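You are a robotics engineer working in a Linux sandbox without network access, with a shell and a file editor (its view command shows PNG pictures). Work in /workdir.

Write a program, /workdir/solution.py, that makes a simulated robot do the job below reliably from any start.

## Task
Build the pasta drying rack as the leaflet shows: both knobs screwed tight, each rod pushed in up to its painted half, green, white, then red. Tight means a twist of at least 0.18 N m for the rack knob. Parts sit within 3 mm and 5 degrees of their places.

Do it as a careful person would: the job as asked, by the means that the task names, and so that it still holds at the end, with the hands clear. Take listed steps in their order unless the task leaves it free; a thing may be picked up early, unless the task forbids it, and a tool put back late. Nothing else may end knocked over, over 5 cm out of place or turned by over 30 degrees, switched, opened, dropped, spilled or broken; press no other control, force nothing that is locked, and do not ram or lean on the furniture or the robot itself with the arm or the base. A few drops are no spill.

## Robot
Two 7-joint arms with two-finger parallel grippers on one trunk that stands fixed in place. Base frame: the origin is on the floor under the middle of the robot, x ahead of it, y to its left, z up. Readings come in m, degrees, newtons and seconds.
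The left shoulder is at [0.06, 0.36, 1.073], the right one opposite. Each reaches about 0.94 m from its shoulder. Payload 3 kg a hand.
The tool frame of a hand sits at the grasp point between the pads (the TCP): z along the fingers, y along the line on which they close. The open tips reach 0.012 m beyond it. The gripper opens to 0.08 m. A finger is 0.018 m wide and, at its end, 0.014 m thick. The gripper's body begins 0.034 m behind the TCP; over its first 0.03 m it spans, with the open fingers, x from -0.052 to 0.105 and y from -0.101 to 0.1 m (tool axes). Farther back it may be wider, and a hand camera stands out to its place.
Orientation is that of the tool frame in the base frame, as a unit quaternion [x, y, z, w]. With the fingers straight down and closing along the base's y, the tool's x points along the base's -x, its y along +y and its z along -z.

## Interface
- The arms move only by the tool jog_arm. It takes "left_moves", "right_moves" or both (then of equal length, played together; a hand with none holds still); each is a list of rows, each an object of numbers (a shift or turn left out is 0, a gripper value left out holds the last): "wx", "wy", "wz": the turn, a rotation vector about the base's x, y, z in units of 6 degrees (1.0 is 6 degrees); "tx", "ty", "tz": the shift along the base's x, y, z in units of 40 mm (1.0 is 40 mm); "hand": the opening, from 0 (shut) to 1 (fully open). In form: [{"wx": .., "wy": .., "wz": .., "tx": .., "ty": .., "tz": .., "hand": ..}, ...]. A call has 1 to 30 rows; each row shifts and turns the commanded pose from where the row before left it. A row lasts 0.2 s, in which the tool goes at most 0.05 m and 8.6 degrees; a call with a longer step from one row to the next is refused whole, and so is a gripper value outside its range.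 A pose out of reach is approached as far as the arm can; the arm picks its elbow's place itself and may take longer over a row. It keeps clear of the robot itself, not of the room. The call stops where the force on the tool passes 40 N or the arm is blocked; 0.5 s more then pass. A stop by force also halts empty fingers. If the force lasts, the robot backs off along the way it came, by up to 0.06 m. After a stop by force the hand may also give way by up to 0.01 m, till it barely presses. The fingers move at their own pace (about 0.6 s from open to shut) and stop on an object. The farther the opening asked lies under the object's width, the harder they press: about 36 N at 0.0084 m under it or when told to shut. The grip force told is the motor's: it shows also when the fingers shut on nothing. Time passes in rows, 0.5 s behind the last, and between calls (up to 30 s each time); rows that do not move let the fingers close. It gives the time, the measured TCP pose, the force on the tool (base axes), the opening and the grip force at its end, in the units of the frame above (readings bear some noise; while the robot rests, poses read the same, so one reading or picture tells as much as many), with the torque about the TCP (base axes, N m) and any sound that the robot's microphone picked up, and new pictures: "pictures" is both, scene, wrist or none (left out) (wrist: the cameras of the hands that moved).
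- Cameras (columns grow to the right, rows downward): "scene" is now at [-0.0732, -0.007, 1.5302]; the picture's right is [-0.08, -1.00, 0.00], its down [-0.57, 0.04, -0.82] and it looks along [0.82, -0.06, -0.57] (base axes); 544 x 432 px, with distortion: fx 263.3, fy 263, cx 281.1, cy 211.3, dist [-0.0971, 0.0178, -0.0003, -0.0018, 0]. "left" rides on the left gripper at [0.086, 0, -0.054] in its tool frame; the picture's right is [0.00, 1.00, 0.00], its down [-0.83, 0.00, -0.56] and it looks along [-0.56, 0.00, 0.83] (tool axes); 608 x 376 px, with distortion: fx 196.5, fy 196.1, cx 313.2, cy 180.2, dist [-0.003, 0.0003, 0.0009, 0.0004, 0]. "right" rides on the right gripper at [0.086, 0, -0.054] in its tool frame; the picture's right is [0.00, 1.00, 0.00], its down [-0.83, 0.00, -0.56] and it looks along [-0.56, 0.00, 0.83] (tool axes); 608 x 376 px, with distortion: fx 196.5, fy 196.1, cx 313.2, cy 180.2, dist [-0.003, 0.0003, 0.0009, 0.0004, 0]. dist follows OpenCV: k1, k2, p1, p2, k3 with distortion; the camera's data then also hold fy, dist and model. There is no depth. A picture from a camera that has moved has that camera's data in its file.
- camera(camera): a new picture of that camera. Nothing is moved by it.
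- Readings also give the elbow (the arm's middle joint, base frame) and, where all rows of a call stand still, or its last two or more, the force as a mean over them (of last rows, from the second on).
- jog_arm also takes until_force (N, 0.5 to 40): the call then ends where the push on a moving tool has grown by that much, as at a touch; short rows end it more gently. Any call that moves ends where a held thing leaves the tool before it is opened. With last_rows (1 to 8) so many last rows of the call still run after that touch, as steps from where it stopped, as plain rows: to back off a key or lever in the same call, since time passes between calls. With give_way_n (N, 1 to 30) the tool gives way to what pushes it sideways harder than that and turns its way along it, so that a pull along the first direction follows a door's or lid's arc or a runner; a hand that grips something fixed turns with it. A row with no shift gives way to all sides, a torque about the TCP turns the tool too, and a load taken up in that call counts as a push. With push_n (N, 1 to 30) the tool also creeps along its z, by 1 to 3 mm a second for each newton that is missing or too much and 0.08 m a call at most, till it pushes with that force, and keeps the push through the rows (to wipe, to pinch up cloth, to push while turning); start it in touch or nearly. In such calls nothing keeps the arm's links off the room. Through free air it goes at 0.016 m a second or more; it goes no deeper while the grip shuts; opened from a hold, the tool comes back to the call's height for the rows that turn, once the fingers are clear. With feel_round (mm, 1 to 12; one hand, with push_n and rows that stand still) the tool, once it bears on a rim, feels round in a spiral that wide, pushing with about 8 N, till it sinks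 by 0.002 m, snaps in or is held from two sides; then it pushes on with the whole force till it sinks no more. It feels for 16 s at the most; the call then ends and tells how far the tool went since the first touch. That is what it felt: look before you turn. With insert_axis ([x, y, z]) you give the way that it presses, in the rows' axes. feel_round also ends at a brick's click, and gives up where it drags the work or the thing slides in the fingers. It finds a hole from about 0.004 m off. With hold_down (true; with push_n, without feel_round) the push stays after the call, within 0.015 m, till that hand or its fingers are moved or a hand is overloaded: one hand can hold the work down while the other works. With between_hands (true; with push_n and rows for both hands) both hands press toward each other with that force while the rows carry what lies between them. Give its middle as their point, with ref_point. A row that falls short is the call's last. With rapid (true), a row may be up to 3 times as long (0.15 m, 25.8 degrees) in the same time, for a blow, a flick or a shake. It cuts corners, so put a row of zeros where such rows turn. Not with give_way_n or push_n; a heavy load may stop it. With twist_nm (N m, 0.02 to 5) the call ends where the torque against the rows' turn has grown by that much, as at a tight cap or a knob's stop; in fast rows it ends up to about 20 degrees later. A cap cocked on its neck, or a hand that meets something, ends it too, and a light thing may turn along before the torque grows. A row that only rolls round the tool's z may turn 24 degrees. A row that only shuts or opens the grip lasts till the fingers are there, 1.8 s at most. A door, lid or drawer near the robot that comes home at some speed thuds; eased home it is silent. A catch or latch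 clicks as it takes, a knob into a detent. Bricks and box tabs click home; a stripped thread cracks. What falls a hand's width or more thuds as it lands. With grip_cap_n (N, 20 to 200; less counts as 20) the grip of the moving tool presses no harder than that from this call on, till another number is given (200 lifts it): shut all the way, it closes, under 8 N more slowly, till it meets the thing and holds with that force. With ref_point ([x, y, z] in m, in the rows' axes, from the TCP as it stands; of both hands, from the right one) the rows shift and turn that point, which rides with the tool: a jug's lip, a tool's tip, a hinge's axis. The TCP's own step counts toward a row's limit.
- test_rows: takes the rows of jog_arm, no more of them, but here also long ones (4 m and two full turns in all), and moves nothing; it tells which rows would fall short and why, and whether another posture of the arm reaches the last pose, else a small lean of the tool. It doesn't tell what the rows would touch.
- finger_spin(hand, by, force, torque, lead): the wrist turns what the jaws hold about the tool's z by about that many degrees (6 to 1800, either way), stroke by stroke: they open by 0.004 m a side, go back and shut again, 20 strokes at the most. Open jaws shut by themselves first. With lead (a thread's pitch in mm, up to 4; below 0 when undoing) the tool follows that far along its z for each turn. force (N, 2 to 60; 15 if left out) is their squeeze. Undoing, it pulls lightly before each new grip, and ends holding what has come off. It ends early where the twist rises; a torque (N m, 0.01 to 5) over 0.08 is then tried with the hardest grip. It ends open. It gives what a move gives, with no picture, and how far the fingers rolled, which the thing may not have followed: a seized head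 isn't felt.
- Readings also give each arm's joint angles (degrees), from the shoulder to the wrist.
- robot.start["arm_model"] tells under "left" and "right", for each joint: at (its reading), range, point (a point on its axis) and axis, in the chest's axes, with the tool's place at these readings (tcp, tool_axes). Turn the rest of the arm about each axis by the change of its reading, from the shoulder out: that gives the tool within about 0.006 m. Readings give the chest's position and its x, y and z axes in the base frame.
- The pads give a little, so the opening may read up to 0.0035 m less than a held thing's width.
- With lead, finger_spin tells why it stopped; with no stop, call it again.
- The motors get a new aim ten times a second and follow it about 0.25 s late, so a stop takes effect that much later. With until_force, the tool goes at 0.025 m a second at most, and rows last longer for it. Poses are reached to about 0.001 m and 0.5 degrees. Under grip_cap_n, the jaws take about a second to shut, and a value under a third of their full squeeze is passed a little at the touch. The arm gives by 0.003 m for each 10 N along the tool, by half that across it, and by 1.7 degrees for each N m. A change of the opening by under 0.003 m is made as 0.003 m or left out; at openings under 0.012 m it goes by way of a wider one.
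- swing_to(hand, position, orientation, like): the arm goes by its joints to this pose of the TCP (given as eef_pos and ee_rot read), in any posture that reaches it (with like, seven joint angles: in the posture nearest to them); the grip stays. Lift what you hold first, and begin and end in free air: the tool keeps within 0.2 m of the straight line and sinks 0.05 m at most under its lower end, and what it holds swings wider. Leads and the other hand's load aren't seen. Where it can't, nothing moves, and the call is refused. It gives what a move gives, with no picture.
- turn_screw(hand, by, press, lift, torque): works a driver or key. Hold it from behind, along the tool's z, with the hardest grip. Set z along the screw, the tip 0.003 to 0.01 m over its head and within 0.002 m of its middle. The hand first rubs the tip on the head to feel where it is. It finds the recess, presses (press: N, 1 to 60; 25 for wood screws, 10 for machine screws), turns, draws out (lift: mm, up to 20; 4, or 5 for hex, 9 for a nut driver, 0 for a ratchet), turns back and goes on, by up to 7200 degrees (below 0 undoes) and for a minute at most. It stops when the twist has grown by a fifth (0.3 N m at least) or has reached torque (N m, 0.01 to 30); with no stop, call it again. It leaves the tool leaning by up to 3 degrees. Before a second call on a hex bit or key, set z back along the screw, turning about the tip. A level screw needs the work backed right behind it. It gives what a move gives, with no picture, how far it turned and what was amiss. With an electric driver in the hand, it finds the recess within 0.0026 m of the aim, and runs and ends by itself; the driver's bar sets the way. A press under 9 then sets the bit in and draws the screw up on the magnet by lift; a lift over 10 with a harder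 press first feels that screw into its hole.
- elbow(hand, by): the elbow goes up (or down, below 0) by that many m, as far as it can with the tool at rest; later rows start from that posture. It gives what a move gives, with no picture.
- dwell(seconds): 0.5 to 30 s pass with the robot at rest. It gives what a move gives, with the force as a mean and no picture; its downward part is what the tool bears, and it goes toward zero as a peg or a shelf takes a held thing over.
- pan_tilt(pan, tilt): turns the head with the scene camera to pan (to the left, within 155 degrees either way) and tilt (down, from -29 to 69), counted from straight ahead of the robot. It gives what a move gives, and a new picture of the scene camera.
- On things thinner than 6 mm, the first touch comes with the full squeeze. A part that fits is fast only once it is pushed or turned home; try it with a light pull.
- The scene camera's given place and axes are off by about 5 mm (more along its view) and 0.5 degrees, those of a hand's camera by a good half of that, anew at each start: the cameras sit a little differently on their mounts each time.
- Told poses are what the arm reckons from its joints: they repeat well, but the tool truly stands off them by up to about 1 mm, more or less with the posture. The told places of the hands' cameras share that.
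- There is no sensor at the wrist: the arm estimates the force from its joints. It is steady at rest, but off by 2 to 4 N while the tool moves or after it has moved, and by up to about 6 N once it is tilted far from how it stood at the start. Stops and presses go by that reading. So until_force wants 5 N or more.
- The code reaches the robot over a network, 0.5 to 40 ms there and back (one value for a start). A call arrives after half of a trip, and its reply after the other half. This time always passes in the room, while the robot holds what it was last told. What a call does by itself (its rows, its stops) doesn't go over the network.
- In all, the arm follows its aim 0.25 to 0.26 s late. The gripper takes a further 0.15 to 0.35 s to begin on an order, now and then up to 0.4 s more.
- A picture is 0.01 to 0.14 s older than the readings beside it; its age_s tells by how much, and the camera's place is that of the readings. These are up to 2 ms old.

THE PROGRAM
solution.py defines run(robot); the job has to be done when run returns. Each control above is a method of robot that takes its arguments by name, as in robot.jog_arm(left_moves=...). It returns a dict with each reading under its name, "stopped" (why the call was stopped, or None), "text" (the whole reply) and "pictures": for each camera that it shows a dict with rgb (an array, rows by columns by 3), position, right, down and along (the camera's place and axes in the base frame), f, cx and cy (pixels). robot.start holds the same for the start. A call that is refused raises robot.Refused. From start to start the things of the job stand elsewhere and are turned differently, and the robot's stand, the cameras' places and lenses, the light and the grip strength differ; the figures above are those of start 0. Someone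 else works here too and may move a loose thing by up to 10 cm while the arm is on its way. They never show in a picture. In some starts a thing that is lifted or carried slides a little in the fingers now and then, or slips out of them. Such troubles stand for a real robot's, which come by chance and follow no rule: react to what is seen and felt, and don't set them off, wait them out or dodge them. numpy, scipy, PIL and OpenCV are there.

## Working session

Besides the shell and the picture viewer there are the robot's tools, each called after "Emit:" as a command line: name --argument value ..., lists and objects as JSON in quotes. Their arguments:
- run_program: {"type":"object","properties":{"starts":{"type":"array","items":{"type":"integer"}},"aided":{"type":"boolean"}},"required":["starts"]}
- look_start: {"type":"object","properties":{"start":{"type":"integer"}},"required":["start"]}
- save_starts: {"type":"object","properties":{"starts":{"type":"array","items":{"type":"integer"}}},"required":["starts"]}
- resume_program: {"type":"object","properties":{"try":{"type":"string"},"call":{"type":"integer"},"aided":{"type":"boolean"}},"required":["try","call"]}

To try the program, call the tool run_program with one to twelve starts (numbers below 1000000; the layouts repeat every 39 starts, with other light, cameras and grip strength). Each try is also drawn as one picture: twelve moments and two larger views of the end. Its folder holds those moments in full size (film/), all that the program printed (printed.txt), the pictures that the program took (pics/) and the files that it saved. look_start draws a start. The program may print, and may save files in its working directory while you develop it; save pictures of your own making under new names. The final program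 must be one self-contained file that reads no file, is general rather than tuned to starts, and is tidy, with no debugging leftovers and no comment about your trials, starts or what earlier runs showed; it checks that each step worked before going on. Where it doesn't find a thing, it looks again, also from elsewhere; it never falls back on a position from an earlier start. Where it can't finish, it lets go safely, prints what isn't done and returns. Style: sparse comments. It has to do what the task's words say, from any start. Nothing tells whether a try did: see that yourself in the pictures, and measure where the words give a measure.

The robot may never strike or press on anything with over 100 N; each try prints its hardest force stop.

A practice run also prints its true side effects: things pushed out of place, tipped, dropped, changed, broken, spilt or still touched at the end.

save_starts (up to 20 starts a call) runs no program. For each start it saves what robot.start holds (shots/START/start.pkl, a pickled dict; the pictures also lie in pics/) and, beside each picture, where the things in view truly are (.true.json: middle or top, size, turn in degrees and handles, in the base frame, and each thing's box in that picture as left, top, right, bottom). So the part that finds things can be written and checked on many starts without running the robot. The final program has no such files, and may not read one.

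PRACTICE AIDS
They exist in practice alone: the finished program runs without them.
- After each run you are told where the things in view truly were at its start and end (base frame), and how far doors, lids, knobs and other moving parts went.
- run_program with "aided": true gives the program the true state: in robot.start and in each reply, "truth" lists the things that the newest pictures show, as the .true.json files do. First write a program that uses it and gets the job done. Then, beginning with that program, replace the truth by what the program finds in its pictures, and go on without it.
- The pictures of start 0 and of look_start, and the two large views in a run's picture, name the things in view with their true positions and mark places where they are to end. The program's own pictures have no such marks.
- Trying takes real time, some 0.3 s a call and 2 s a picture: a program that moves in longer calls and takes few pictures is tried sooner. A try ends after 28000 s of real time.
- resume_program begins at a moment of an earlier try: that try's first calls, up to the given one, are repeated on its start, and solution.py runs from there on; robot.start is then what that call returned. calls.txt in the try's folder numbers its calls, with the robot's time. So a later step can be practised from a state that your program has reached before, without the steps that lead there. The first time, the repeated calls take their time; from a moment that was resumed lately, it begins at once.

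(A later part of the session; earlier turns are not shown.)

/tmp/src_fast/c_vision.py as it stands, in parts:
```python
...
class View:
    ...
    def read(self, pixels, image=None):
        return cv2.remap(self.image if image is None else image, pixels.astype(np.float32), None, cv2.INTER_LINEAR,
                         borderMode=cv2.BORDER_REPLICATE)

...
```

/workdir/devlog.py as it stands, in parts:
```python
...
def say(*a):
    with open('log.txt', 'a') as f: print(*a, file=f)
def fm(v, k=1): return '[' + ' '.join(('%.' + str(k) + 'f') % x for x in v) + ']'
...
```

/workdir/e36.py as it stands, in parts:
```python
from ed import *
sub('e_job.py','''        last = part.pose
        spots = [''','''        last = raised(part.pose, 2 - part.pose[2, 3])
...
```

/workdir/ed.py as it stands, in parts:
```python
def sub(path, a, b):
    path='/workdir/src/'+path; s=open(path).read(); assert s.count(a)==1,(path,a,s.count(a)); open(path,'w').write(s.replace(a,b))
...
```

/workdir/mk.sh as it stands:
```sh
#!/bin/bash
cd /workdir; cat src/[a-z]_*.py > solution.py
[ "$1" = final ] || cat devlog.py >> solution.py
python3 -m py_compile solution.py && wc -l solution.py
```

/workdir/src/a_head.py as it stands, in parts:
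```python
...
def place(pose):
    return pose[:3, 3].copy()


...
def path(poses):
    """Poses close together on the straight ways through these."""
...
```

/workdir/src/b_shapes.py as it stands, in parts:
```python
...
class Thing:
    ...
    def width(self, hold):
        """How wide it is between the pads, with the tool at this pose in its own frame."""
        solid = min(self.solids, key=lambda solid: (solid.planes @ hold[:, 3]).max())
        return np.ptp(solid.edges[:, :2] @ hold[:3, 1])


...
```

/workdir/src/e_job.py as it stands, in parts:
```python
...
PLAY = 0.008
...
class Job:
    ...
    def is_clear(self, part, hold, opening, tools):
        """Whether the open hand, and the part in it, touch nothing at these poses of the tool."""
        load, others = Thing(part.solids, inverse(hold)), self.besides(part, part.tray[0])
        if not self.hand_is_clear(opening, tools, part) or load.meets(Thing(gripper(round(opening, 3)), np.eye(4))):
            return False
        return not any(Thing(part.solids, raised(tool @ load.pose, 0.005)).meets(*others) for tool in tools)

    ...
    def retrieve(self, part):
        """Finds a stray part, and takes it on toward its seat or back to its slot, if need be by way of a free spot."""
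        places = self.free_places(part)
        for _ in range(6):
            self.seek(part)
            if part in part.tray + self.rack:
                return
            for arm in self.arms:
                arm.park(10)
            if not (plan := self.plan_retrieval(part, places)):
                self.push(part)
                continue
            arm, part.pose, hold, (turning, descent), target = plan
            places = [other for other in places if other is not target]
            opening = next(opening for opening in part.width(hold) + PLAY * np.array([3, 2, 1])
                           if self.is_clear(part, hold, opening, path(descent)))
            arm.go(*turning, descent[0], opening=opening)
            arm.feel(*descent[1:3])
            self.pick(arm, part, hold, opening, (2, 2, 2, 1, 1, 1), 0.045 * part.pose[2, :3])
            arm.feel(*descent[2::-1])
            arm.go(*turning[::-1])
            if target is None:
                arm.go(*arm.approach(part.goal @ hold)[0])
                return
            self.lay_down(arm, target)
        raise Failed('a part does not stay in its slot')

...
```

```bash
cd /workdir && cat src/c_vision.py; cat mkdrop3.py; cat devlog.py
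```

```text
# ---------------------------------------------------------------- vision

# Typical log(R/B), log(R/G) and log(G) of each colour against the table top, and their spreads.
TINTS = np.array([[0.6, 0.225, -0.4], [0.58, 0.3, -1.1], [0.0, -0.35, -0.5], [0.1, 0.04, 0.0],
                  [0.88, 0.78, -0.9], [0.1, 0.05, -1.5], [0, 0, 0]], np.float32)
SPREADS = np.array([[0.16, 0.08, 0.6], [0.2, 0.1, 0.45], [0.2, 0.15, 0.7], [0.16, 0.1, 0.45],
                    [0.28, 0.2, 0.7], [0.5, 0.25, 0.5], [9, 9, 9]], np.float32)
OUTLINE, CREASE, HOLE = range(3)


class View:
    """An undistorted picture, its camera's pose, and where the grippers were."""

    def __init__(self, picture, pose, hands, scene, greys):
        self.pose, self.hands = pose, hands
        self.lens = np.array([[picture['f'], 0, picture['cx']],
                              [0, picture.get('fy', picture['f']), picture['cy']], [0, 0, 1]])
        self.image = cv2.undistort(np.asarray(picture['rgb'], np.float32), self.lens,
                                   np.array(picture.get('dist', np.zeros(5)), float))
        self.grey = self._table_colour(scene, greys)
        self.strange = np.ones(self.image.shape[:2], np.float32)

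    def _table_colour(self, scene, greys):
        """The table's brightness in this picture, with its usual hue in this camera's."""
        spots = np.mgrid[0.58:0.98:0.008, -0.4:0.62:0.008, TABLE:TABLE + 1].reshape(3, -1).T
        seen = self.read(self.project(spots)[0][None])[0][self.shows(spots, scene)]
        seen = seen[(np.abs(np.log((seen[:, 0] + 4) / (seen[:, 2] + 4)) + 0.07) < 0.33) & (seen[:, 1] > 70)]
        if len(seen) > 150:
            greys.append(np.median(seen, 0))
        greys = np.array(greys or [(140, 143, 150)], np.float32)
        return np.median(greys / greys[:, 1:2], 0) * greys[-1, 1]

    def shows(self, points, scene=()):
        """Which points are in the picture and hidden neither by a hand nor by these things."""
        inside, eye = self.project(points)[1], place(self.pose)
        inside[inside] = first_hit(self.hands + list(scene), eye, points[inside] - eye)[0] < 0
        return inside

    def project(self, points):
        local = apply(inverse(self.pose), points) @ self.lens.T
        pixels = local[..., :2] / np.maximum(local[..., 2:], 1e-3)
        inside = ((pixels > 4) & (pixels < np.array(self.image.shape[1::-1]) - 5)).all(-1)
        return pixels, inside & (local[..., 2] > 0.02)

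    def rays(self, pixels):
        return np.c_[pixels, np.ones(len(pixels))] @ inverse(self.lens).T @ self.pose[:3, :3].T

    def read(self, pixels, image=None):
        return cv2.remap(self.image if image is None else image, pixels.astype(np.float32), None, cv2.INTER_LINEAR,
                         borderMode=cv2.BORDER_REPLICATE)

    def set_aside(self, things):
        """From now on the edges of these things count for no other."""
        for thing in things:
            for pixel in np.rint(Edges(self, thing, things, 1).pixels).astype(int).tolist():
                cv2.circle(self.strange, pixel, 2, 0, -1)

    def likeness(self, rgb, colour):
        r, g, b = np.moveaxis(np.log((rgb + 4) / (self.grey + 4)), -1, 0)
        far = (((np.stack([r - b, r - g, g], -1) - TINTS[colour]) / SPREADS[colour]) ** 2).sum(-1)
        return 1 / (1 + (far / 4.5) ** 2)

    def cue(self, points, colour, wooden):
        """How much these points look like a top face of this colour. Before wood, only the shade around it tells."""
        pixels = self.project(points)[0]
        rgb = self.read(pixels)
        like = self.likeness(rgb, colour)
        if colour != WOOD:
            return like
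        light = np.log(self.image[..., 1] + 4)
        bright = np.tanh((light - cv2.GaussianBlur(light, (0, 0), 6)) / 0.12) * self.strange / 2
        return np.where(self.shows(points, wooden), like - self.likeness(rgb, DARK), like * self.read(pixels, bright))


class Edges:
    """Points along a thing's visible edges, each with the edge strength found across it."""

    def __init__(self, view, thing, scene, span):
        self.view, self.thing, self.span = view, thing, span
        self._sample()
        self._keep_visible(scene + view.hands)
        self.score = self._measure() if len(self.points) else np.zeros((0, 4 * span + 1), np.float32)

    def _sample(self):
        view, pose = self.view, self.thing.pose
        eye = apply(inverse(pose), place(view.pose))
        solids = self.thing.solids
        a, b, n1, n2, out = np.vstack([s.edges for s in solids]).transpose(1, 0, 2)
        hole = np.concatenate([np.arange(len(s.edges)) >= s.first_hole for s in solids])
        colour = np.concatenate([np.full(len(s.edges), s.colour) for s in solids])
        f1, f2 = ((unit(eye - a) * n).sum(1) for n in (n1, n2))
        kind = np.select([hole & (f1 > 0.4), f1 * f2 < 0, (np.minimum(f1, f2) > 0.12) & ((n1 * n2).sum(1) < 0.75)],
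                         [HOLE, OUTLINE, CREASE], -1)
        length = norm(b - a)
        count = np.where((kind >= 0) & (colour != OTHER), np.ceil(length / 0.001), 0).astype(int)
        edge = np.repeat(np.arange(len(a)), count)
        along = (np.arange(len(edge)) - (np.cumsum(count) - count)[edge] + 0.5) / count[edge]
        points = apply(pose, a[edge] + along[:, None] * (b - a)[edge])
        step = ((b - a) / np.maximum(count, 1)[:, None])[edge] @ pose[:3, :3].T
        pixels, inside = view.project(points)
        gone = np.cumsum(inside * norm(view.project(points + step)[0] - pixels) / np.where(hole[edge], 2, 4))
        keep = np.flatnonzero(np.diff(np.floor(gone), prepend=0) > 0)
        self.edge, self.points, self.pixels = edge[keep], points[keep], pixels[keep]
        self.kind, self.inner = kind[self.edge], colour[self.edge]
        sight = self.points - place(view.pose)
        across = np.cross(step[keep], sight)
        across *= np.sign((across * (out[self.edge] @ pose[:3, :3].T)).sum(1))[:, None]
        normals = across @ view.pose[:3, :2] / np.diag(view.lens)[:2]
        self.normals = unit(normals)
        self.gain = across / (norm(normals) * (sight @ view.pose[:3, 2]) + 1e-18)[:, None]

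    def _keep_visible(self, scene):
        scene = [self.thing] + [t for t in scene if t is not self.thing]
        (owner, colour), (beyond, self.outer) = (
            first_hit(scene, place(self.view.pose), self.view.rays(self.pixels + side * self.normals))
            for side in (-1.5, 2))
        keep = (owner == 0) & (colour == self.inner) & ((self.kind == OUTLINE) | (beyond == 0))
        keep &= ~np.isin(beyond, [i for i, t in enumerate(scene) if i and t in self.view.hands])
        for name in 'edge points pixels kind inner outer normals gain'.split():
            setattr(self, name, getattr(self, name)[keep])
        self.clear = (self.kind == HOLE) | (self.inner != self.outer)
        self.weight = np.where(self.clear, 1, 0.4) / np.sqrt(1 + np.bincount(self.edge)[self.edge] / 12)

    def _measure(self):
        offsets = np.arange(-2 * self.span - 5, 2 * self.span + 6) / 2
        line = self.pixels[:, None] + offsets[:, None] * self.normals[:, None]
        beside = (self.normals[:, ::-1] * [-1, 1])[:, None] * np.where(self.kind == HOLE, 0.5, 1.3)[:, None, None]
        rgb = sum(self.view.read(line + k * beside) for k in (-1, 0, 1)) / 3
        inner, outer = rgb[:, 1:-9], rgb[:, 9:-1]
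        slope = norm(rgb[:, 2:-2][:, 4:] + rgb[:, 2:-2][:, 3:-1] - rgb[:, 2:-2][:, 1:-3] - rgb[:, 2:-2][:, :-4])
        left, middle, right = slope[:, :-2], slope[:, 1:-1], slope[:, 2:]
        self.found = offsets[5:-5] + np.clip((right - left) / (4 * (2 * middle - left - right) + 1e-6), -0.25, 0.25)
        own, other, kind = self.inner[:, None], self.outer[:, None], self.kind[:, None]
        like = self.view.likeness
        brighter = np.tanh(6 * np.log((inner[..., 1] + 4) / (outer[..., 1] + 4)))
        fitting = np.select(
            [kind == HOLE, other == OTHER, (own == WOOD) & (other == DARK), (own == DARK) & (other == WOOD)],
            [like(outer, own) * np.maximum(-brighter, 0), like(inner, own) * (1 - 0.75 * like(outer, own)),
             like(inner, own) * like(outer, other) * (0.6 + 0.4 * brighter),
             like(inner, own) * like(outer, other) * (0.6 - 0.4 * brighter)],
            like(inner, own) * like(outer, other))
        strength = np.tanh((middle / (0.22 * (rgb[:, 5:-5].mean(-1) + 30))) ** 2)
        return (strength * fitting * (middle >= left) * (middle > right)).astype(np.float32)

    def support(self):
        """For each of the thing's axes: the plain edge points that the picture bears out, and all."""
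        borne = self.score[:, 2 * self.span - 3:2 * self.span + 4].max(1, initial=0) > 0.2
        share = unit(self.gain @ self.thing.pose[:3, :3]) ** 2 * self.clear[:, None]
        return np.array([borne @ share, share.sum(0)])


class Freedom:
    """Lets things or views move as one in a frame, or each alike in its own; spreads in mm and degrees."""

    def __init__(self, members, spreads, frame=None):
        self.members, self.frame = members, frame
        self.spreads = np.array(spreads, float) * np.repeat([1e-3, np.pi / 180], 3)
        self.used = np.zeros(6)

    def slopes(self, edges):
        slopes = np.zeros((len(edges.points), 6))
        for member, sign in ((edges.thing, 1), (edges.view, -1)):
            if member in self.members:
                frame = member.pose if self.frame is None else self.frame
                lever = np.cross(edges.points - place(frame), edges.gain)
                slopes += sign * np.c_[edges.gain @ frame[:3, :3], lever @ frame[:3, :3]]
        return slopes * self.spreads

    def shift(self, step):
        self.used += step
        step = step * self.spreads
        change = move(step[:3]) @ turn(np.degrees(step[3:]))
        for member in self.members:
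            frame = member.pose if self.frame is None else self.frame
            member.pose = frame @ change @ inverse(frame) @ member.pose


def fit(views, things, scene, freedoms, span=16, pads=False):
    """Moves the freedoms until the things' edges lie on the pictures'. Gives the share that does."""
    random = np.random.default_rng(0)
    for reach in (span, span // 2, 3, 3):
        edges = [Edges(view, thing, scene, reach) for view in views for thing in things + view.hands[:pads]]
        score, weight = np.vstack([e.score for e in edges]), np.concatenate([e.weight for e in edges])
        if len(score) < 8:
            return 0.0
        found = np.vstack([e.found for e in edges if len(e.points)])
        slopes = np.vstack([np.hstack([f.slopes(e) for f in freedoms]) for e in edges])
        used = np.concatenate([f.used for f in freedoms])
        step = np.zeros(len(used))
        if reach > 3:
            step = _search(score * weight[:, None], slopes, used, random)
        for window in (1.6, 1.1, 0.8, 0.7):
            near = score * np.exp(-0.5 * ((found - (slopes @ step)[:, None]) / window) ** 2)
            rows, best = np.arange(len(near)), near.argmax(1)
            pull = slopes.T * near[rows, best] * weight / 0.5 ** 2
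            step = np.linalg.solve(pull @ slopes + np.eye(len(step)), pull @ found[rows, best] - used)
        for freedom, part in zip(freedoms, step.reshape(-1, 6)):
            freedom.shift(part)
    borne, seen = sum(e.support() for e in edges)
    return min(borne.sum() / max(seen.sum(), 12), ((borne + 2) / (seen + 2)).min() + 0.15)


def _search(score, slopes, used, random):
    """Tries many steps of each freedom in turn, ever finer, for the most edge strength."""
    step = np.zeros(len(used))
    centre = score.shape[1] // 2
    for scale, blur in ((1.2, 4), (0.5, 3), (0.2, 2), (0.08, 1.5)):
        kernel = np.exp(-0.5 * (np.arange(-8, 9) / blur) ** 2).astype(np.float32)
        soft = np.minimum(cv2.filter2D(score.astype(np.float32), -1, kernel[None], borderType=cv2.BORDER_CONSTANT),
                          1.2 * score.max(1, keepdims=True))
        for first in range(0, len(used), 6):
            block = slice(first, first + 6)
            rows = np.flatnonzero(slopes[:, block].any(1))
            if not len(rows) or norm(slopes[rows, block]).max() < 1:
                continue
            thin = len(rows) // 300 + 1
            rows = rows[::thin]
            tries = np.vstack([np.zeros(6), scale * random.normal(size=(600, 6)) * slopes[:, block].any(0)])
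            index = np.rint(2 * (slopes[rows] @ step + tries @ slopes[rows, block].T)).astype(int) + centre
            gain = thin * (soft[rows, np.clip(index, 0, 2 * centre)] * (np.abs(index - centre) <= centre)).sum(1)
            step[block] += tries[np.argmax(gain - 0.5 * norm(used[block] + step[block] + tries) ** 2)]
    return step


def search(views, solids, rest, around, reach, headings, scene=(), wooden=()):
    """The three poses near a place where a thing lying as in `rest` best matches the pictures' colours."""
    inner, outer, colours = [], [], []
    for solid in solids:
        if solid.colour == OTHER or any(other.radius > 3 * solid.radius for other in solids):
            continue
        corners = apply(rest, solid.edges[:, :2].reshape(-1, 3))
        low, high = corners.min(0), corners.max(0)
        half, middle = (high - low)[:2] / 2, (high + low)[:2] / 2
        angle = np.linspace(0, 2 * np.pi, 24, endpoint=False)
        rim = np.c_[np.cos(angle), np.sin(angle)]
        rim /= np.abs(rim).max(1, keepdims=True)
        height = np.full(len(rim), high[2] - min(0.007, (high[2] - low[2]) / 4))
        inner.append(np.c_[middle + rim * np.maximum(half - 0.008, half / 3), height])
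        outer.append(np.c_[middle + rim * (half + 0.008), height])
        colours += [solid.colour] * len(rim)
    inner, outer, cell = np.vstack(inner), np.vstack(outer), 0.003
    size, border = int(reach / cell), int(np.abs(outer[:, :2]).max() * 1.5 / cell) + 2
    ticks = np.arange(-size - border, size + border + 1) * cell
    grid = np.stack(np.meshgrid(around[0] + ticks, around[1] + ticks, inner[:, 2].mean(), indexing='ij'), -1)[:, :, 0]
    maps, weight = dict.fromkeys(colours, 0), 1e-3
    for view in views:
        inside = view.shows(grid, scene)
        weight += inside
        for colour in maps:
            maps[colour] += inside * view.cue(grid, colour, wooden)
    totals = np.zeros((len(headings), 2 * size + 1, 2 * size + 1), np.float32)
    for total, angle in zip(totals, headings):
        for points, sign in ((inner, 1), (outer, -0.7)):
            cells = np.rint(apply(turn(Z, angle), points)[:, :2] / cell).astype(int) + border
            for (i, j), colour in zip(cells, colours):
                window = np.s_[i:i + 2 * size + 1, j:j + 2 * size + 1]
                total += sign * maps[colour][window] / weight[window]
    for _ in range(3):
        k, i, j = np.unravel_index(totals.argmax(), totals.shape)
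        totals[:, max(i - 4, 0):i + 5, max(j - 4, 0):j + 5] = -np.inf
        yield move(around[0] + (i - size) * cell, around[1] + (j - size) * cell, 0) @ turn(Z, headings[k]) @ rest
# dev only: opens the fingers at a random row of several parts' carries, to practise the recovery. arg: kinds to drop
import sys,subprocess
subprocess.run(['./mk.sh'])
open('solution.py','a').write('''
KINDS=%r
def drop_build(self):
    rng=np.random.default_rng(int(abs(sum(self.robot.start['left_eef_pos']))*1e6+self.robot.start['pictures']['left']['rgb'].sum()))
    assert self.attempt(self.survey)
    N={}
    for kind in KINDS:
        parts,lo,hi=dict(post=(self.posts,4,15),rail=([self.rail],4,15),knob=(self.knobs,5,18),rod=(self.rods,4,19))[kind]
        N[rng.choice([p for p in parts if p not in N])]=int(rng.integers(lo,hi))
    dropped=set(); jog=Arm.jog
    def dropping(arm,rows,**o):
        part=arm.held
        if part in N and part not in dropped and sys._getframe(2).f_code.co_name not in ('feel',) and 'until_force' not in o:
            for k,r in enumerate(rows):
                N[part]-=norm(np.array([r.get(a,0) for a in('tx','ty','tz')]))>0.22
                if N[part]<=0:
                    dropped.add(part); rows=[dict(r) for r in rows[:k+2]]; rows[k]['hand']=min(arm.opening+0.012,0.08)/0.08; arm.held=None
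                    jog(arm,rows+[{}]*2,**o); arm.aim=arm.pose; part.pose=arm.pose@arm.grip; say('DROP',label(part),'at',fm(place(part.pose)*1000,0))
                    jog(arm,[{'hand':0}]); raise Failed('let go on purpose: '+label(part))
        return jog(arm,rows,**o)
    Arm.jog=dropping
    def quick_knob(knob):
        if knob not in self.rack: self.start_knob(knob)
        self.right.park(); self.knob_gap(self.left,knob)
    _plan=Job.plan_retrieval
    def plan(job,p,*a):
        say('PLANNING',error(p),'z',fm(p.pose[:3,2],2))
        t0=time.process_time(); r=_plan(job,p,*a); arm,pose,hold,way,target=r
        say('PLAN %%.0fs'%%(time.process_time()-t0),arm.name,'hold',fm(place(hold)*1000,0),fm(hold[:3,2],2),'tool z',fm((pose@hold)[:3,2],2),'x',fm((pose@hold)[:3,0],2),'to',None if target is None else fm(place(target)*1000,0)); return r
    Job.plan_retrieval=plan
    for name,*step in list(self.steps())[1:-7]:
        if 'knob' in name:
            if step[1] not in N: continue
            step[0]=quick_knob
        if 'rod' in name and 'rod' not in KINDS: break
        say('STEP',name)
        if not self.attempt(*step):
            print('GAVE UP',name); say('GAVE UP',name)
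            for a in self.arms: a.withdraw()
            if 'post' in name or 'rail' in name or self.holder(): break
    for a in self.arms: a.withdraw()
Job.build=drop_build
'''%sys.argv[1:])

# ======================================================== development logging
import pickle, time, traceback, sys
def say(*a):
    with open('log.txt', 'a') as f: print(*a, file=f)
def fm(v, k=1): return '[' + ' '.join(('%.' + str(k) + 'f') % x for x in v) + ']'
class Spy:
    def __init__(s, robot): s.r = robot; s.start = robot.start; s.n = 0; s.last = robot.start; s.truth = {}; s.Refused = robot.Refused; s.job = None
    def where(s):
        f = sys._getframe(2); out = []
        while f:
            if isinstance(f.f_locals.get('self'), Job) and f.f_code.co_name not in ('call', 'attempt', 'build'): out.append(f.f_code.co_name)
            f = f.f_back
        return '/'.join(out[::-1][-2:])
    def __getattr__(s, name):
        def f(**kw):
            L = getattr(s.r, name)(**kw); s.n += 1; tag = s.where()
            if name == 'test_rows':
                if 'every row' not in L['text']: say(s.n, 'test', L['text'][:150])
                return L
            if name == 'camera':
                h = kw['camera']; p = dict(L['pictures'][h]); p.update(cam=h, tag=tag, n=s.n, truth=L.get('truth'))
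                p['state'] = {k: v for k, v in s.last.items() if k not in ('pictures', 'arm_model', 'truth')}
                p['png'] = cv2.imencode('.png', p.pop('rgb'))[1]
                j = s.job; p['mount'] = getattr(j, h).mount; p['scene'] = [(label(t), t.pose) for t in j.scene]
                pickle.dump(p, open('snap_%03d.pkl' % s.n, 'wb'))
                if L.get('truth'): s.truth = L['truth']
                say(s.n, 'look', h, tag)
                return L
            s.last = L
            if name == 'dwell': return L
            h = kw.get('hand') or ('left' if 'left_moves' in kw else 'right')
            known = ('t:', 'left_', 'right_', 'chest', 'head', 'left joints allow', 'right joints allow')
            extra = ' | '.join(l for l in L['text'].split('\n') if not l.startswith(known))
            aim = getattr(s.job, h).aim; R = np.eye(4); R[:3, :3] = Rotation.from_quat(L[h + '_ee_rot']).as_matrix(); p = np.array(L[h + '_eef_pos'])
            say(s.n, 't%.0f' % L['t'], h[0], tag, fm(p * 1000), 'e', fm((p - place(aim)) * 1000), fm(rotation_between(aim, R)), 'F', fm(L[h + '_contact_force'], 0),
                'Tz', L[h + '_wrist_torque'][2], 'o%.1f' % (L[h + '_opening'] * 1000), 'q', fm(L[h + '_joint angles'], 0), extra)
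            return L
        return f
def label(t):
    for k, v in dict(base=BASE, post=POST, rail=RAIL, knob=KNOB, green=ROD[GREEN], white=ROD[WHITE], red=ROD[RED], rod=ROD[OTHER], pboard=POST_BOARD, rboard=RAIL_BOARD, dboard=ROD_BOARD).items():
        if t.solids is v: return k
TRUE = dict(base='pasta rack base', post='rack post', rail='rack rail', knob='rack knob', green='green drying rod', white='white drying rod', red='red drying rod', rod='white drying rod', pboard='post board', rboard='rail board', dboard='rod board')
def error(t):
    k = label(t); T = [x for x in SPY.truth if x['name'] == TRUE[k]]
    c = apply(t.pose, Z * dict(post=0.1145, knob=0.0135).get(k, 0))
    if not T: return fm(c * 1000, 0) + ' %.1f' % heading(t.pose)
    x = min(T, key=lambda x: norm(np.array(x['centre']) - c)); d = (c - x['centre']) * 1000
    if k == 'base' or 'board' in k: d = d[:2]
    return 'err' + fm(d) + ('' if k == 'knob' else ' %.1f' % ((heading(t.pose) - x['yaw'] - 90 + 45) % 90 - 45)) + (' tilt%d' % x['tilt'] if x['tilt'] % 90 else '')
_fit = fit
def fit(views, things, scene, freedoms, *a, **kw):
    if sys._getframe(1).f_code.co_name == 'best_of': return _fit(views, things, scene, freedoms, *a, **kw)
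    t0 = time.process_time(); before = [t.pose for t in things]; r = _fit(views, things, scene, freedoms, *a, **kw)
    say('      fit %.1fs' % (time.process_time() - t0), '%.2f' % r, '; '.join('%s d%.1f %s' % (label(t), t.distance(b) * 1000, error(t)) for t, b in list(zip(things, before)) if t is things[0] or any(t is a.held for a in SPY.job.arms) or len(views) > 3 and 'board' in label(t)))
    return r
_init = Job.__init__
def _spy_init(self, robot): robot.job = self; _init(self, robot)
Job.__init__ = _spy_init
_failed = Failed.__init__
def _say_failed(self, *a): say('FAILED', *a); _failed(self, *a)
Failed.__init__ = _say_failed
_run = run
def run(robot):
    global SPY
    SPY = Spy(robot)
    try: _run(SPY)
    except Exception as e:
        say(traceback.format_exc()); print('CRASH', repr(e)[:100], 'at call', SPY.n)
    for a in (SPY.job.left, SPY.job.right): say('mount', a.name, fm(place(a.mount) * 1000))
_spot = Job.spot
def _say_spot(self, views, part, *a):
    t0 = time.process_time(); r = _spot(self, views, part, *a); say('SPOT %.0fs' % (time.process_time() - t0), len(views), '%.2f' % r, error(part), 'z', fm(part.pose[:3, 2], 2)); return r
Job.spot = _say_spot
```

```bash
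cd /workdir && cat ed.py && cat mock.py | head -120 && awk 'length>120{print FILENAME": "FNR}' src/*.py
```

```text
def sub(path, a, b):
    path='/workdir/src/'+path; s=open(path).read(); assert s.count(a)==1,(path,a,s.count(a)); open(path,'w').write(s.replace(a,b))
def between(path, a, b, new):
    path='/workdir/src/'+path; s=open(path).read(); i=s.index(a); j=s.index(b,i) if b else len(s); open(path,'w').write(s[:i]+new+s[j:])
from dev import *
import collections
def box(lo,hi,d=0.012):
    g=np.stack(np.meshgrid(*[np.linspace(a,b,max(2,int((b-a)/d)+1)) for a,b in zip(lo,hi)],indexing='ij'),-1).reshape(-1,3)
    return g[((g==lo)|(g==hi)).any(1)]
BODY=np.vstack([box((-.052,-.101,-.11),(.036,.101,-.034)),box((.036,-.03,-.085),(.105,.03,-.034)),box((-.05,-.05,-.26),(.05,.05,-.11),.02)])
def fingers(o): return np.vstack([box((-.009,min(s*o/2,s*(o/2+.014)),-.007),(.009,max(s*o/2,s*(o/2+.014)),.012),.006) for s in(-1,1)]+[box((-.009,min(s*(o/2+.008),s*(o/2+.03)),-.034),(.009,max(s*(o/2+.008),s*(o/2+.03)),-.022),.008) for s in(-1,1)])
def dist(t,P):
    L=apply(inverse(t.pose),P); d=9
    for s in t.solids:
        if norm(L-s.centre).min()>s.radius+0.03: continue
        d=min(d,(L@s.planes[:,:3].T+s.planes[:,3]).max(1).min())
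    return d
def label(t):
    for k,v in dict(base=BASE,post=POST,rail=RAIL,knob=KNOB,g=ROD[GREEN],w=ROD[WHITE],r=ROD[RED],pb=POST_BOARD,rb=RAIL_BOARD,db=ROD_BOARD).items():
        if t.solids is v: return k
class Mock:
    class Refused(Exception): pass
    def __init__(s,i):
        s.start=pickle.load(open(f'shots/{i}/start.pkl','rb')); s.st={k:v for k,v in s.start.items() if k!='pictures'}; s.t=0; s.pics=0; s.n=0
        s.P={h:tool(s.st,h) for h in('left','right')}; s.W={}
        s.T={}
        for c in ('scene','left','right'):
            for k,v in true_things(json.load(open(f'shots/{i}/pics/000_{c}.true.json'))['things']).items():
                if len(v)>len(s.T.get(k,[])): s.T[k]=v
    def where(s):
        f=sys._getframe(2);o=[]
        while f:
            if isinstance(f.f_locals.get('self'),Job) and f.f_code.co_name not in('attempt','build'): o.append('%s:%d'%(f.f_code.co_name,f.f_lineno))
            f=f.f_back
        return '<'.join(o[:2]) if o else 'end'
    def warn(s,k,v): s.W[k]=min(s.W.get(k,9),v)
    def jog_arm(s,**kw):
        h='left' if 'left_moves' in kw else 'right'; arm=getattr(s.job,h); rows=kw[h+'_moves']; assert 1<=len(rows)<=30; stop=None; w=s.where(); s.n+=1; s.t+=.5
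        if kw.get('until_force',12)<12:
            tot=sum(np.array([r['tx'],r['ty'],r['tz']]) for r in rows)*0.04; tot-=unit(tot)*0.005
            rows=[dict(zip(('tx','ty','tz'),tot/0.04/len(rows)))]*len(rows); stop='asked'
        for r in rows:
            d=np.array([r.get(k,0) for k in('tx','ty','tz')])*.04; a=np.array([r.get(k,0) for k in('wx','wy','wz')])*6; m=3 if kw.get('rapid') else 1
            assert norm(d)<=.05*m and norm(a)<=8.6*m,(w,r)
            s.t+=1.2 if len(r)==1 else .2
            P=s.P[h]; s.P[h]=P=move(place(P)+d)@turn(a)@move(-place(P))@P
            if 'hand' in r:
                o=r['hand']*.08
                if o==0:
                    t=min([t for t in s.job.scene if t not in s.job.boards],key=lambda t:dist(t,place(P)[None])); o=dict(base=.039,post=.0073,rail=.026,knob=.031).get(label(t),.014)
                s.st[h+'_opening']=o
            sp=arm.spare(P)
            if sp<0.004: s.warn((w,'reach'),sp)
            if s.job.rods[0].solids is ROD[OTHER]: continue
            B=apply(P,BODY); F=apply(P,fingers(s.st[h+'_opening']))
            if B[:,2].min()<TABLE+.012: s.warn((w,'table'),B[:,2].min()-TABLE)
            o='left' if h=='right' else 'right'
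            dd=norm(B[::7,None]-apply(s.P[o],BODY[::7])).min()
            if dd<0.05: s.warn((w,'other hand'),dd)
            H=None
            if arm.held: H=apply(P@arm.grip,np.vstack([np.linspace(q.edges[:,0],q.edges[:,1],8).reshape(-1,3) for q in arm.held.solids]))
            for t in s.job.scene:
                if t is arm.held: continue
                x=dist(t,B)
                if x<0.008: s.warn((w,'body',label(t)),x)
                x=dist(t,F)
                if x<0.002 and dist(t,place(P)[None])>0.003: s.warn((w,'finger',label(t)),x)
                if H is not None:
                    x=dist(t,H)
                    if x<0.006: s.warn((w,'held '+label(arm.held),label(t)),x)
        s.st=dict(s.st); s.st[h+'_eef_pos']=place(s.P[h]); s.st[h+'_ee_rot']=Rotation.from_matrix(s.P[h][:3,:3]).as_quat(); s.st['stopped']=stop; s.st['text']=stop or ''
        return s.st
def look(self): self.job.robot.pics+=1; self.job.robot.t+=1; return None
def mfit(views,things,scene,freedoms,*a,**k):
    if len(things)==1 and things[0].solids is KNOB and freedoms[0].spreads[2]==0.004 and freedoms[0].spreads[3]==0:
        k=things[0]; k.n=getattr(k,'n',0)+1; k.pose=raised(k.pose,THREAD_LENGTH/2*(1 if k.n==1 else -1))
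    return 1.0
def mfind(self,views,g,*a):
    T=self.robot.T; rail=T['rail'][0].pose
    if g[0].solids is BASE: p=move(rail[0,3]+.138,rail[1,3],TABLE)
    elif g[0].solids is RAIL_BOARD: p=move(rail[0,3],rail[1,3],TABLE)
    elif g[0].solids is POST_BOARD: p=raised(min(T['post'],key=lambda t:t.pose[0,3]).pose,0)@move(-HOLDERS[0][0],-HOLDERS[0][1],0); p[2,3]=TABLE
    else: p=sorted(T['white'],key=lambda t:t.pose[1,3])[1].pose.copy(); p=level(p); p[2,3]=TABLE
    carry_along(g,p); return True
def mread(self,views):
    for r,c in zip(self.rods,(WHITE,GREEN,RED,WHITE,RED,GREEN,WHITE)): r.solids=ROD[c]
    self.rods.sort(key=lambda rod: (ROD_ORDER.index(rod.solids[0].colour), -rod.pose[1, 3]))
    for hole,rod in enumerate(self.rods): rod.seat=move(0,(3-hole)*HOLE_PITCH,RAIL_HEIGHT)
G=Job.survey.__globals__; G['fit']=mfit; Arm.look=look; Job.find=mfind; Job.read_rods=mread; Job.keep_mounts=staticmethod(lambda s:None); Freedom.shift=lambda s,x:None
if __name__=='__main__':
    ALL=collections.defaultdict(list)
    for i in map(int,sys.argv[1:]):
        m=Mock(i); j=Job(m); m.job=j; j.build(); print('%d: %ds %dc %dp;'%(i,m.t,m.n,m.pics),end=' ',flush=True)
        for k,v in m.W.items(): ALL[k].append((round(v*1000),i))
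    print()
    for k,v in sorted(ALL.items()): print(*k,len(v),sorted(v)[:3])
```

```bash
cd /workdir && cat lb.sh lf.sh lg.sh
```

```text
#!/bin/bash
# lb.sh run pattern nth before after [width]
n=$(grep -n "$2" runs/$1/log.txt | sed -n ${3}p | cut -d: -f1)
sed -n "$((n-$4)),$((n+$5))p" runs/$1/log.txt | grep -v "^[0-9]* look " | sed -E -e 's/stopped in row ([0-9]+) \((left|right) hand\): /STOP\1 /' -e 's/ Tz [^ ]+//' -e 's/ e \[[^]]*\] \[[^]]*\]//' -e 's/the force on the tool changed by as much as was asked.*/force/' -e 's/drop_build\///' -e 's/  +/ /g' | cut -c1-${6:-170}
#!/bin/bash
# lf.sh rundir maxlines : log after first FAILED, compact
n=$(grep -n "FAILED" runs/$1/log.txt | head -1 | cut -d: -f1)
tail -n +$n runs/$1/log.txt | grep -v "look_down \[\|^[0-9]* look \| drop_build \[" | awk '/^      fit/{ if (prevfit) {cnt++; last=$0; next} prevfit=1; print; next} { if (cnt) print "      (+" cnt ")" last; cnt=0; prevfit=0; print}' | sed -E -e 's/ q \[[^]]*\]//' -e 's/stopped in row ([0-9]+) \((left|right) hand\): /STOP\1 /' -e 's/ Tz [^ ]+//' -e 's/ e \[[^]]*\] \[[^]]*\]//' -e 's/the force on the tool changed by as much as was asked.*/force/' -e 's/drop_build\///' -e 's/  +/ /g' | cut -c1-${3:-130} | head -${2:-40}
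#!/bin/bash
# lg.sh rundir from to
sed -n "$2,$3p" runs/$1/log.txt | sed -E -e 's/ q \[[^]]*\]//' -e 's/stopped in row ([0-9]+) \((left|right) hand\): /STOP\1 /' -e 's/the force on the tool changed by as much as was asked; the commanded pose.*/force/' -e 's/(left|right) hand out of reach.*/OOR/' | cut -c1-${4:-150}
```

```bash
cd /workdir && export OMP_NUM_THREADS=1 && python3 - <<'E'
from ed import *
sub('e_job.py',"""            opening = next(opening for opening in part.width(hold) + PLAY * np.array([3, 2, 1])
                           if self.is_clear(part, hold, opening, path(descent)))
""","""            *wide, narrow = part.width(hold) + PLAY * np.array([3, 2, 1])
            opening = next((opening for opening in wide if self.is_clear(part, hold, opening, path(descent))), narrow)
""")
s=open('mkdrop3.py').read()
s=s.replace("t0=time.process_time(); r=_plan(job,p,*a); arm,pose,hold,way,target=r\n","t0=time.process_time(); r=_plan(job,p,*a)\n        if r is None: say('NO PLAN %%.0fs'%%(time.process_time()-t0)); return r\n        arm,pose,hold,way,target=r\n")
s=s.replace("    Job.plan_retrieval=plan\n","""    Job.plan_retrieval=plan
    _push=Job.plan_push
    def plan_push(job,p):
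        t0=time.process_time(); r=_push(job,p); arm,(turning,descent),end=r
        say('PUSH %%.0fs'%%(time.process_time()-t0),arm.name,'from',fm(place(descent[-1])*1000,0),'to',fm(place(end)*1000,0),'tool z',fm(end[:3,2],2)); return r
    Job.plan_push=plan_push
""")
open('mkdrop3.py','w').write(s)
E
./mk.sh && cat dev.py | head -20 && (time python3 mock.py 0 7 16 28 3 12 2>&1 | tail -50)
```

```text
1630 solution.py
import glob,pickle,json,sys,time
src=''.join(open(f).read() for f in sorted(glob.glob('/workdir/src/[a-z]_*.py')))
exec(compile(src,'solution','exec'))
np.set_printoptions(precision=2, suppress=True, linewidth=200)
from snaps import load,sheet
def true_things(truth):
    out={}
    for t in truth:
        n=t['name']; c=np.array(t['centre']); R=turn(Z,t['yaw']+90); s=None
        if n=='pasta rack base': s,dz=BASE,None
        elif n=='post board': s,dz=POST_BOARD,None
        elif n=='rail board': s,dz=RAIL_BOARD,None
        elif n=='rod board': s,dz=ROD_BOARD,None
        elif n=='rack post': s,dz=POST,-0.1145
        elif n=='rack rail': s,dz=RAIL,0
        elif n=='rack knob': s,dz=KNOB,-0.0135
        elif 'drying rod' in n: s,dz=ROD[dict(green=GREEN,white=WHITE,red=RED)[n.split()[0]]],0; R=R@turn(Y,90-t['tilt'])
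        if s is None: continue
        if dz is None: c[2]=TABLE
        else: c[2]+=dz
The rack is built.
0: 825s 333c 103p; The rack is built.
7: 855s 344c 105p; The rack is built.
16: 895s 378c 105p; The rack is built.
28: 903s 380c 105p; The rack is built.
3: 841s 343c 103p; The rack is built.
12: 817s 324c 103p; 
draw_base_near:1242<<lambda>:1544 finger base 1 [(0, 7)]
enter_rod:1440<set_rod:1497 held g rail 6 [(-13, 0), (-13, 3), (-13, 7)]
enter_rod:1440<set_rod:1497 held r rail 6 [(-13, 0), (-13, 3), (-13, 7)]
enter_rod:1440<set_rod:1497 held w rail 6 [(-13, 0), (-13, 3), (-13, 7)]
fetch_rod:1405<set_rod:1496 held g db 6 [(6, 0), (6, 3), (6, 7)]
fetch_rod:1405<set_rod:1496 held r db 6 [(6, 0), (6, 3), (6, 7)]
fetch_rod:1405<set_rod:1496 held w db 6 [(6, 0), (6, 3), (6, 7)]
pick:908<set_rail:1277 body post 3 [(5, 7), (5, 16), (5, 28)]
pick:916<fetch_rod:1404 finger db 2 [(-2, 16), (-2, 28)]
pick:916<set_rail:1277 body post 3 [(5, 7), (5, 16), (5, 28)]
pick:916<set_rail:1277 body rail 6 [(-8, 0), (-8, 3), (-8, 7)]
pick:916<start_knob:1306 body pb 2 [(8, 0), (8, 7)]
pick:916<start_knob:1306 table 2 [(11, 0), (11, 7)]
pick:917<fetch_rod:1404 finger db 2 [(-2, 16), (-2, 28)]
pick:917<set_rail:1277 body post 3 [(5, 7), (5, 16), (5, 28)]
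pick:917<set_rail:1277 body rail 6 [(-8, 0), (-8, 3), (-8, 7)]
pick:917<start_knob:1306 body pb 2 [(8, 0), (8, 7)]
pick:917<start_knob:1306 table 2 [(11, 0), (11, 7)]
push_in:1451<enter_rod:1443 held g rail 6 [(-12, 0), (-12, 3), (-12, 7)]
push_in:1451<enter_rod:1443 held r rail 6 [(-12, 0), (-12, 3), (-12, 7)]
push_in:1451<enter_rod:1443 held w rail 6 [(-12, 0), (-12, 3), (-12, 7)]
push_in:1452<enter_rod:1443 held g rail 6 [(-13, 28), (-12, 0), (-12, 3)]
push_in:1452<enter_rod:1443 held r rail 6 [(-12, 0), (-12, 3), (-12, 7)]
push_in:1452<enter_rod:1443 held w rail 6 [(-12, 0), (-12, 3), (-12, 7)]
push_in:1453<enter_rod:1443 finger g 2 [(1, 3), (1, 12)]
push_in:1453<enter_rod:1443 finger w 3 [(1, 3), (1, 16), (1, 28)]
put_down:964<set_post:1265 held post base 6 [(-10, 0), (-10, 3), (-10, 7)]
put_down:964<set_rail:1283 held rail post 6 [(0, 0), (0, 3), (0, 7)]
set_post:1258<<lambda>:1544 held post pb 6 [(-7, 0), (-7, 3), (-7, 7)]
set_rail:1278<<lambda>:1544 body post 3 [(5, 7), (5, 16), (5, 28)]
set_rail:1281<<lambda>:1544 body post 1 [(5, 7)]
set_rail:1284<<lambda>:1544 body rail 6 [(-8, 0), (-8, 3), (-8, 7)]
start_knob:1313<set_knob:1346 held knob post 6 [(0, 0), (0, 3), (0, 7)]
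start_knob:1314<set_knob:1346 held knob post 6 [(0, 0), (0, 3), (0, 7)]
stroke:1364<set_knob:1372 body rail 1 [(4, 3)]
stroke:1367<set_knob:1372 body rail 1 [(4, 3)]
real	0m40.184s
user	0m39.107s
sys	0m0.289s
```

```bash
cd /workdir && python3 mkdrop3.py post rail knob rod rod
```

```text
1630 solution.py
```

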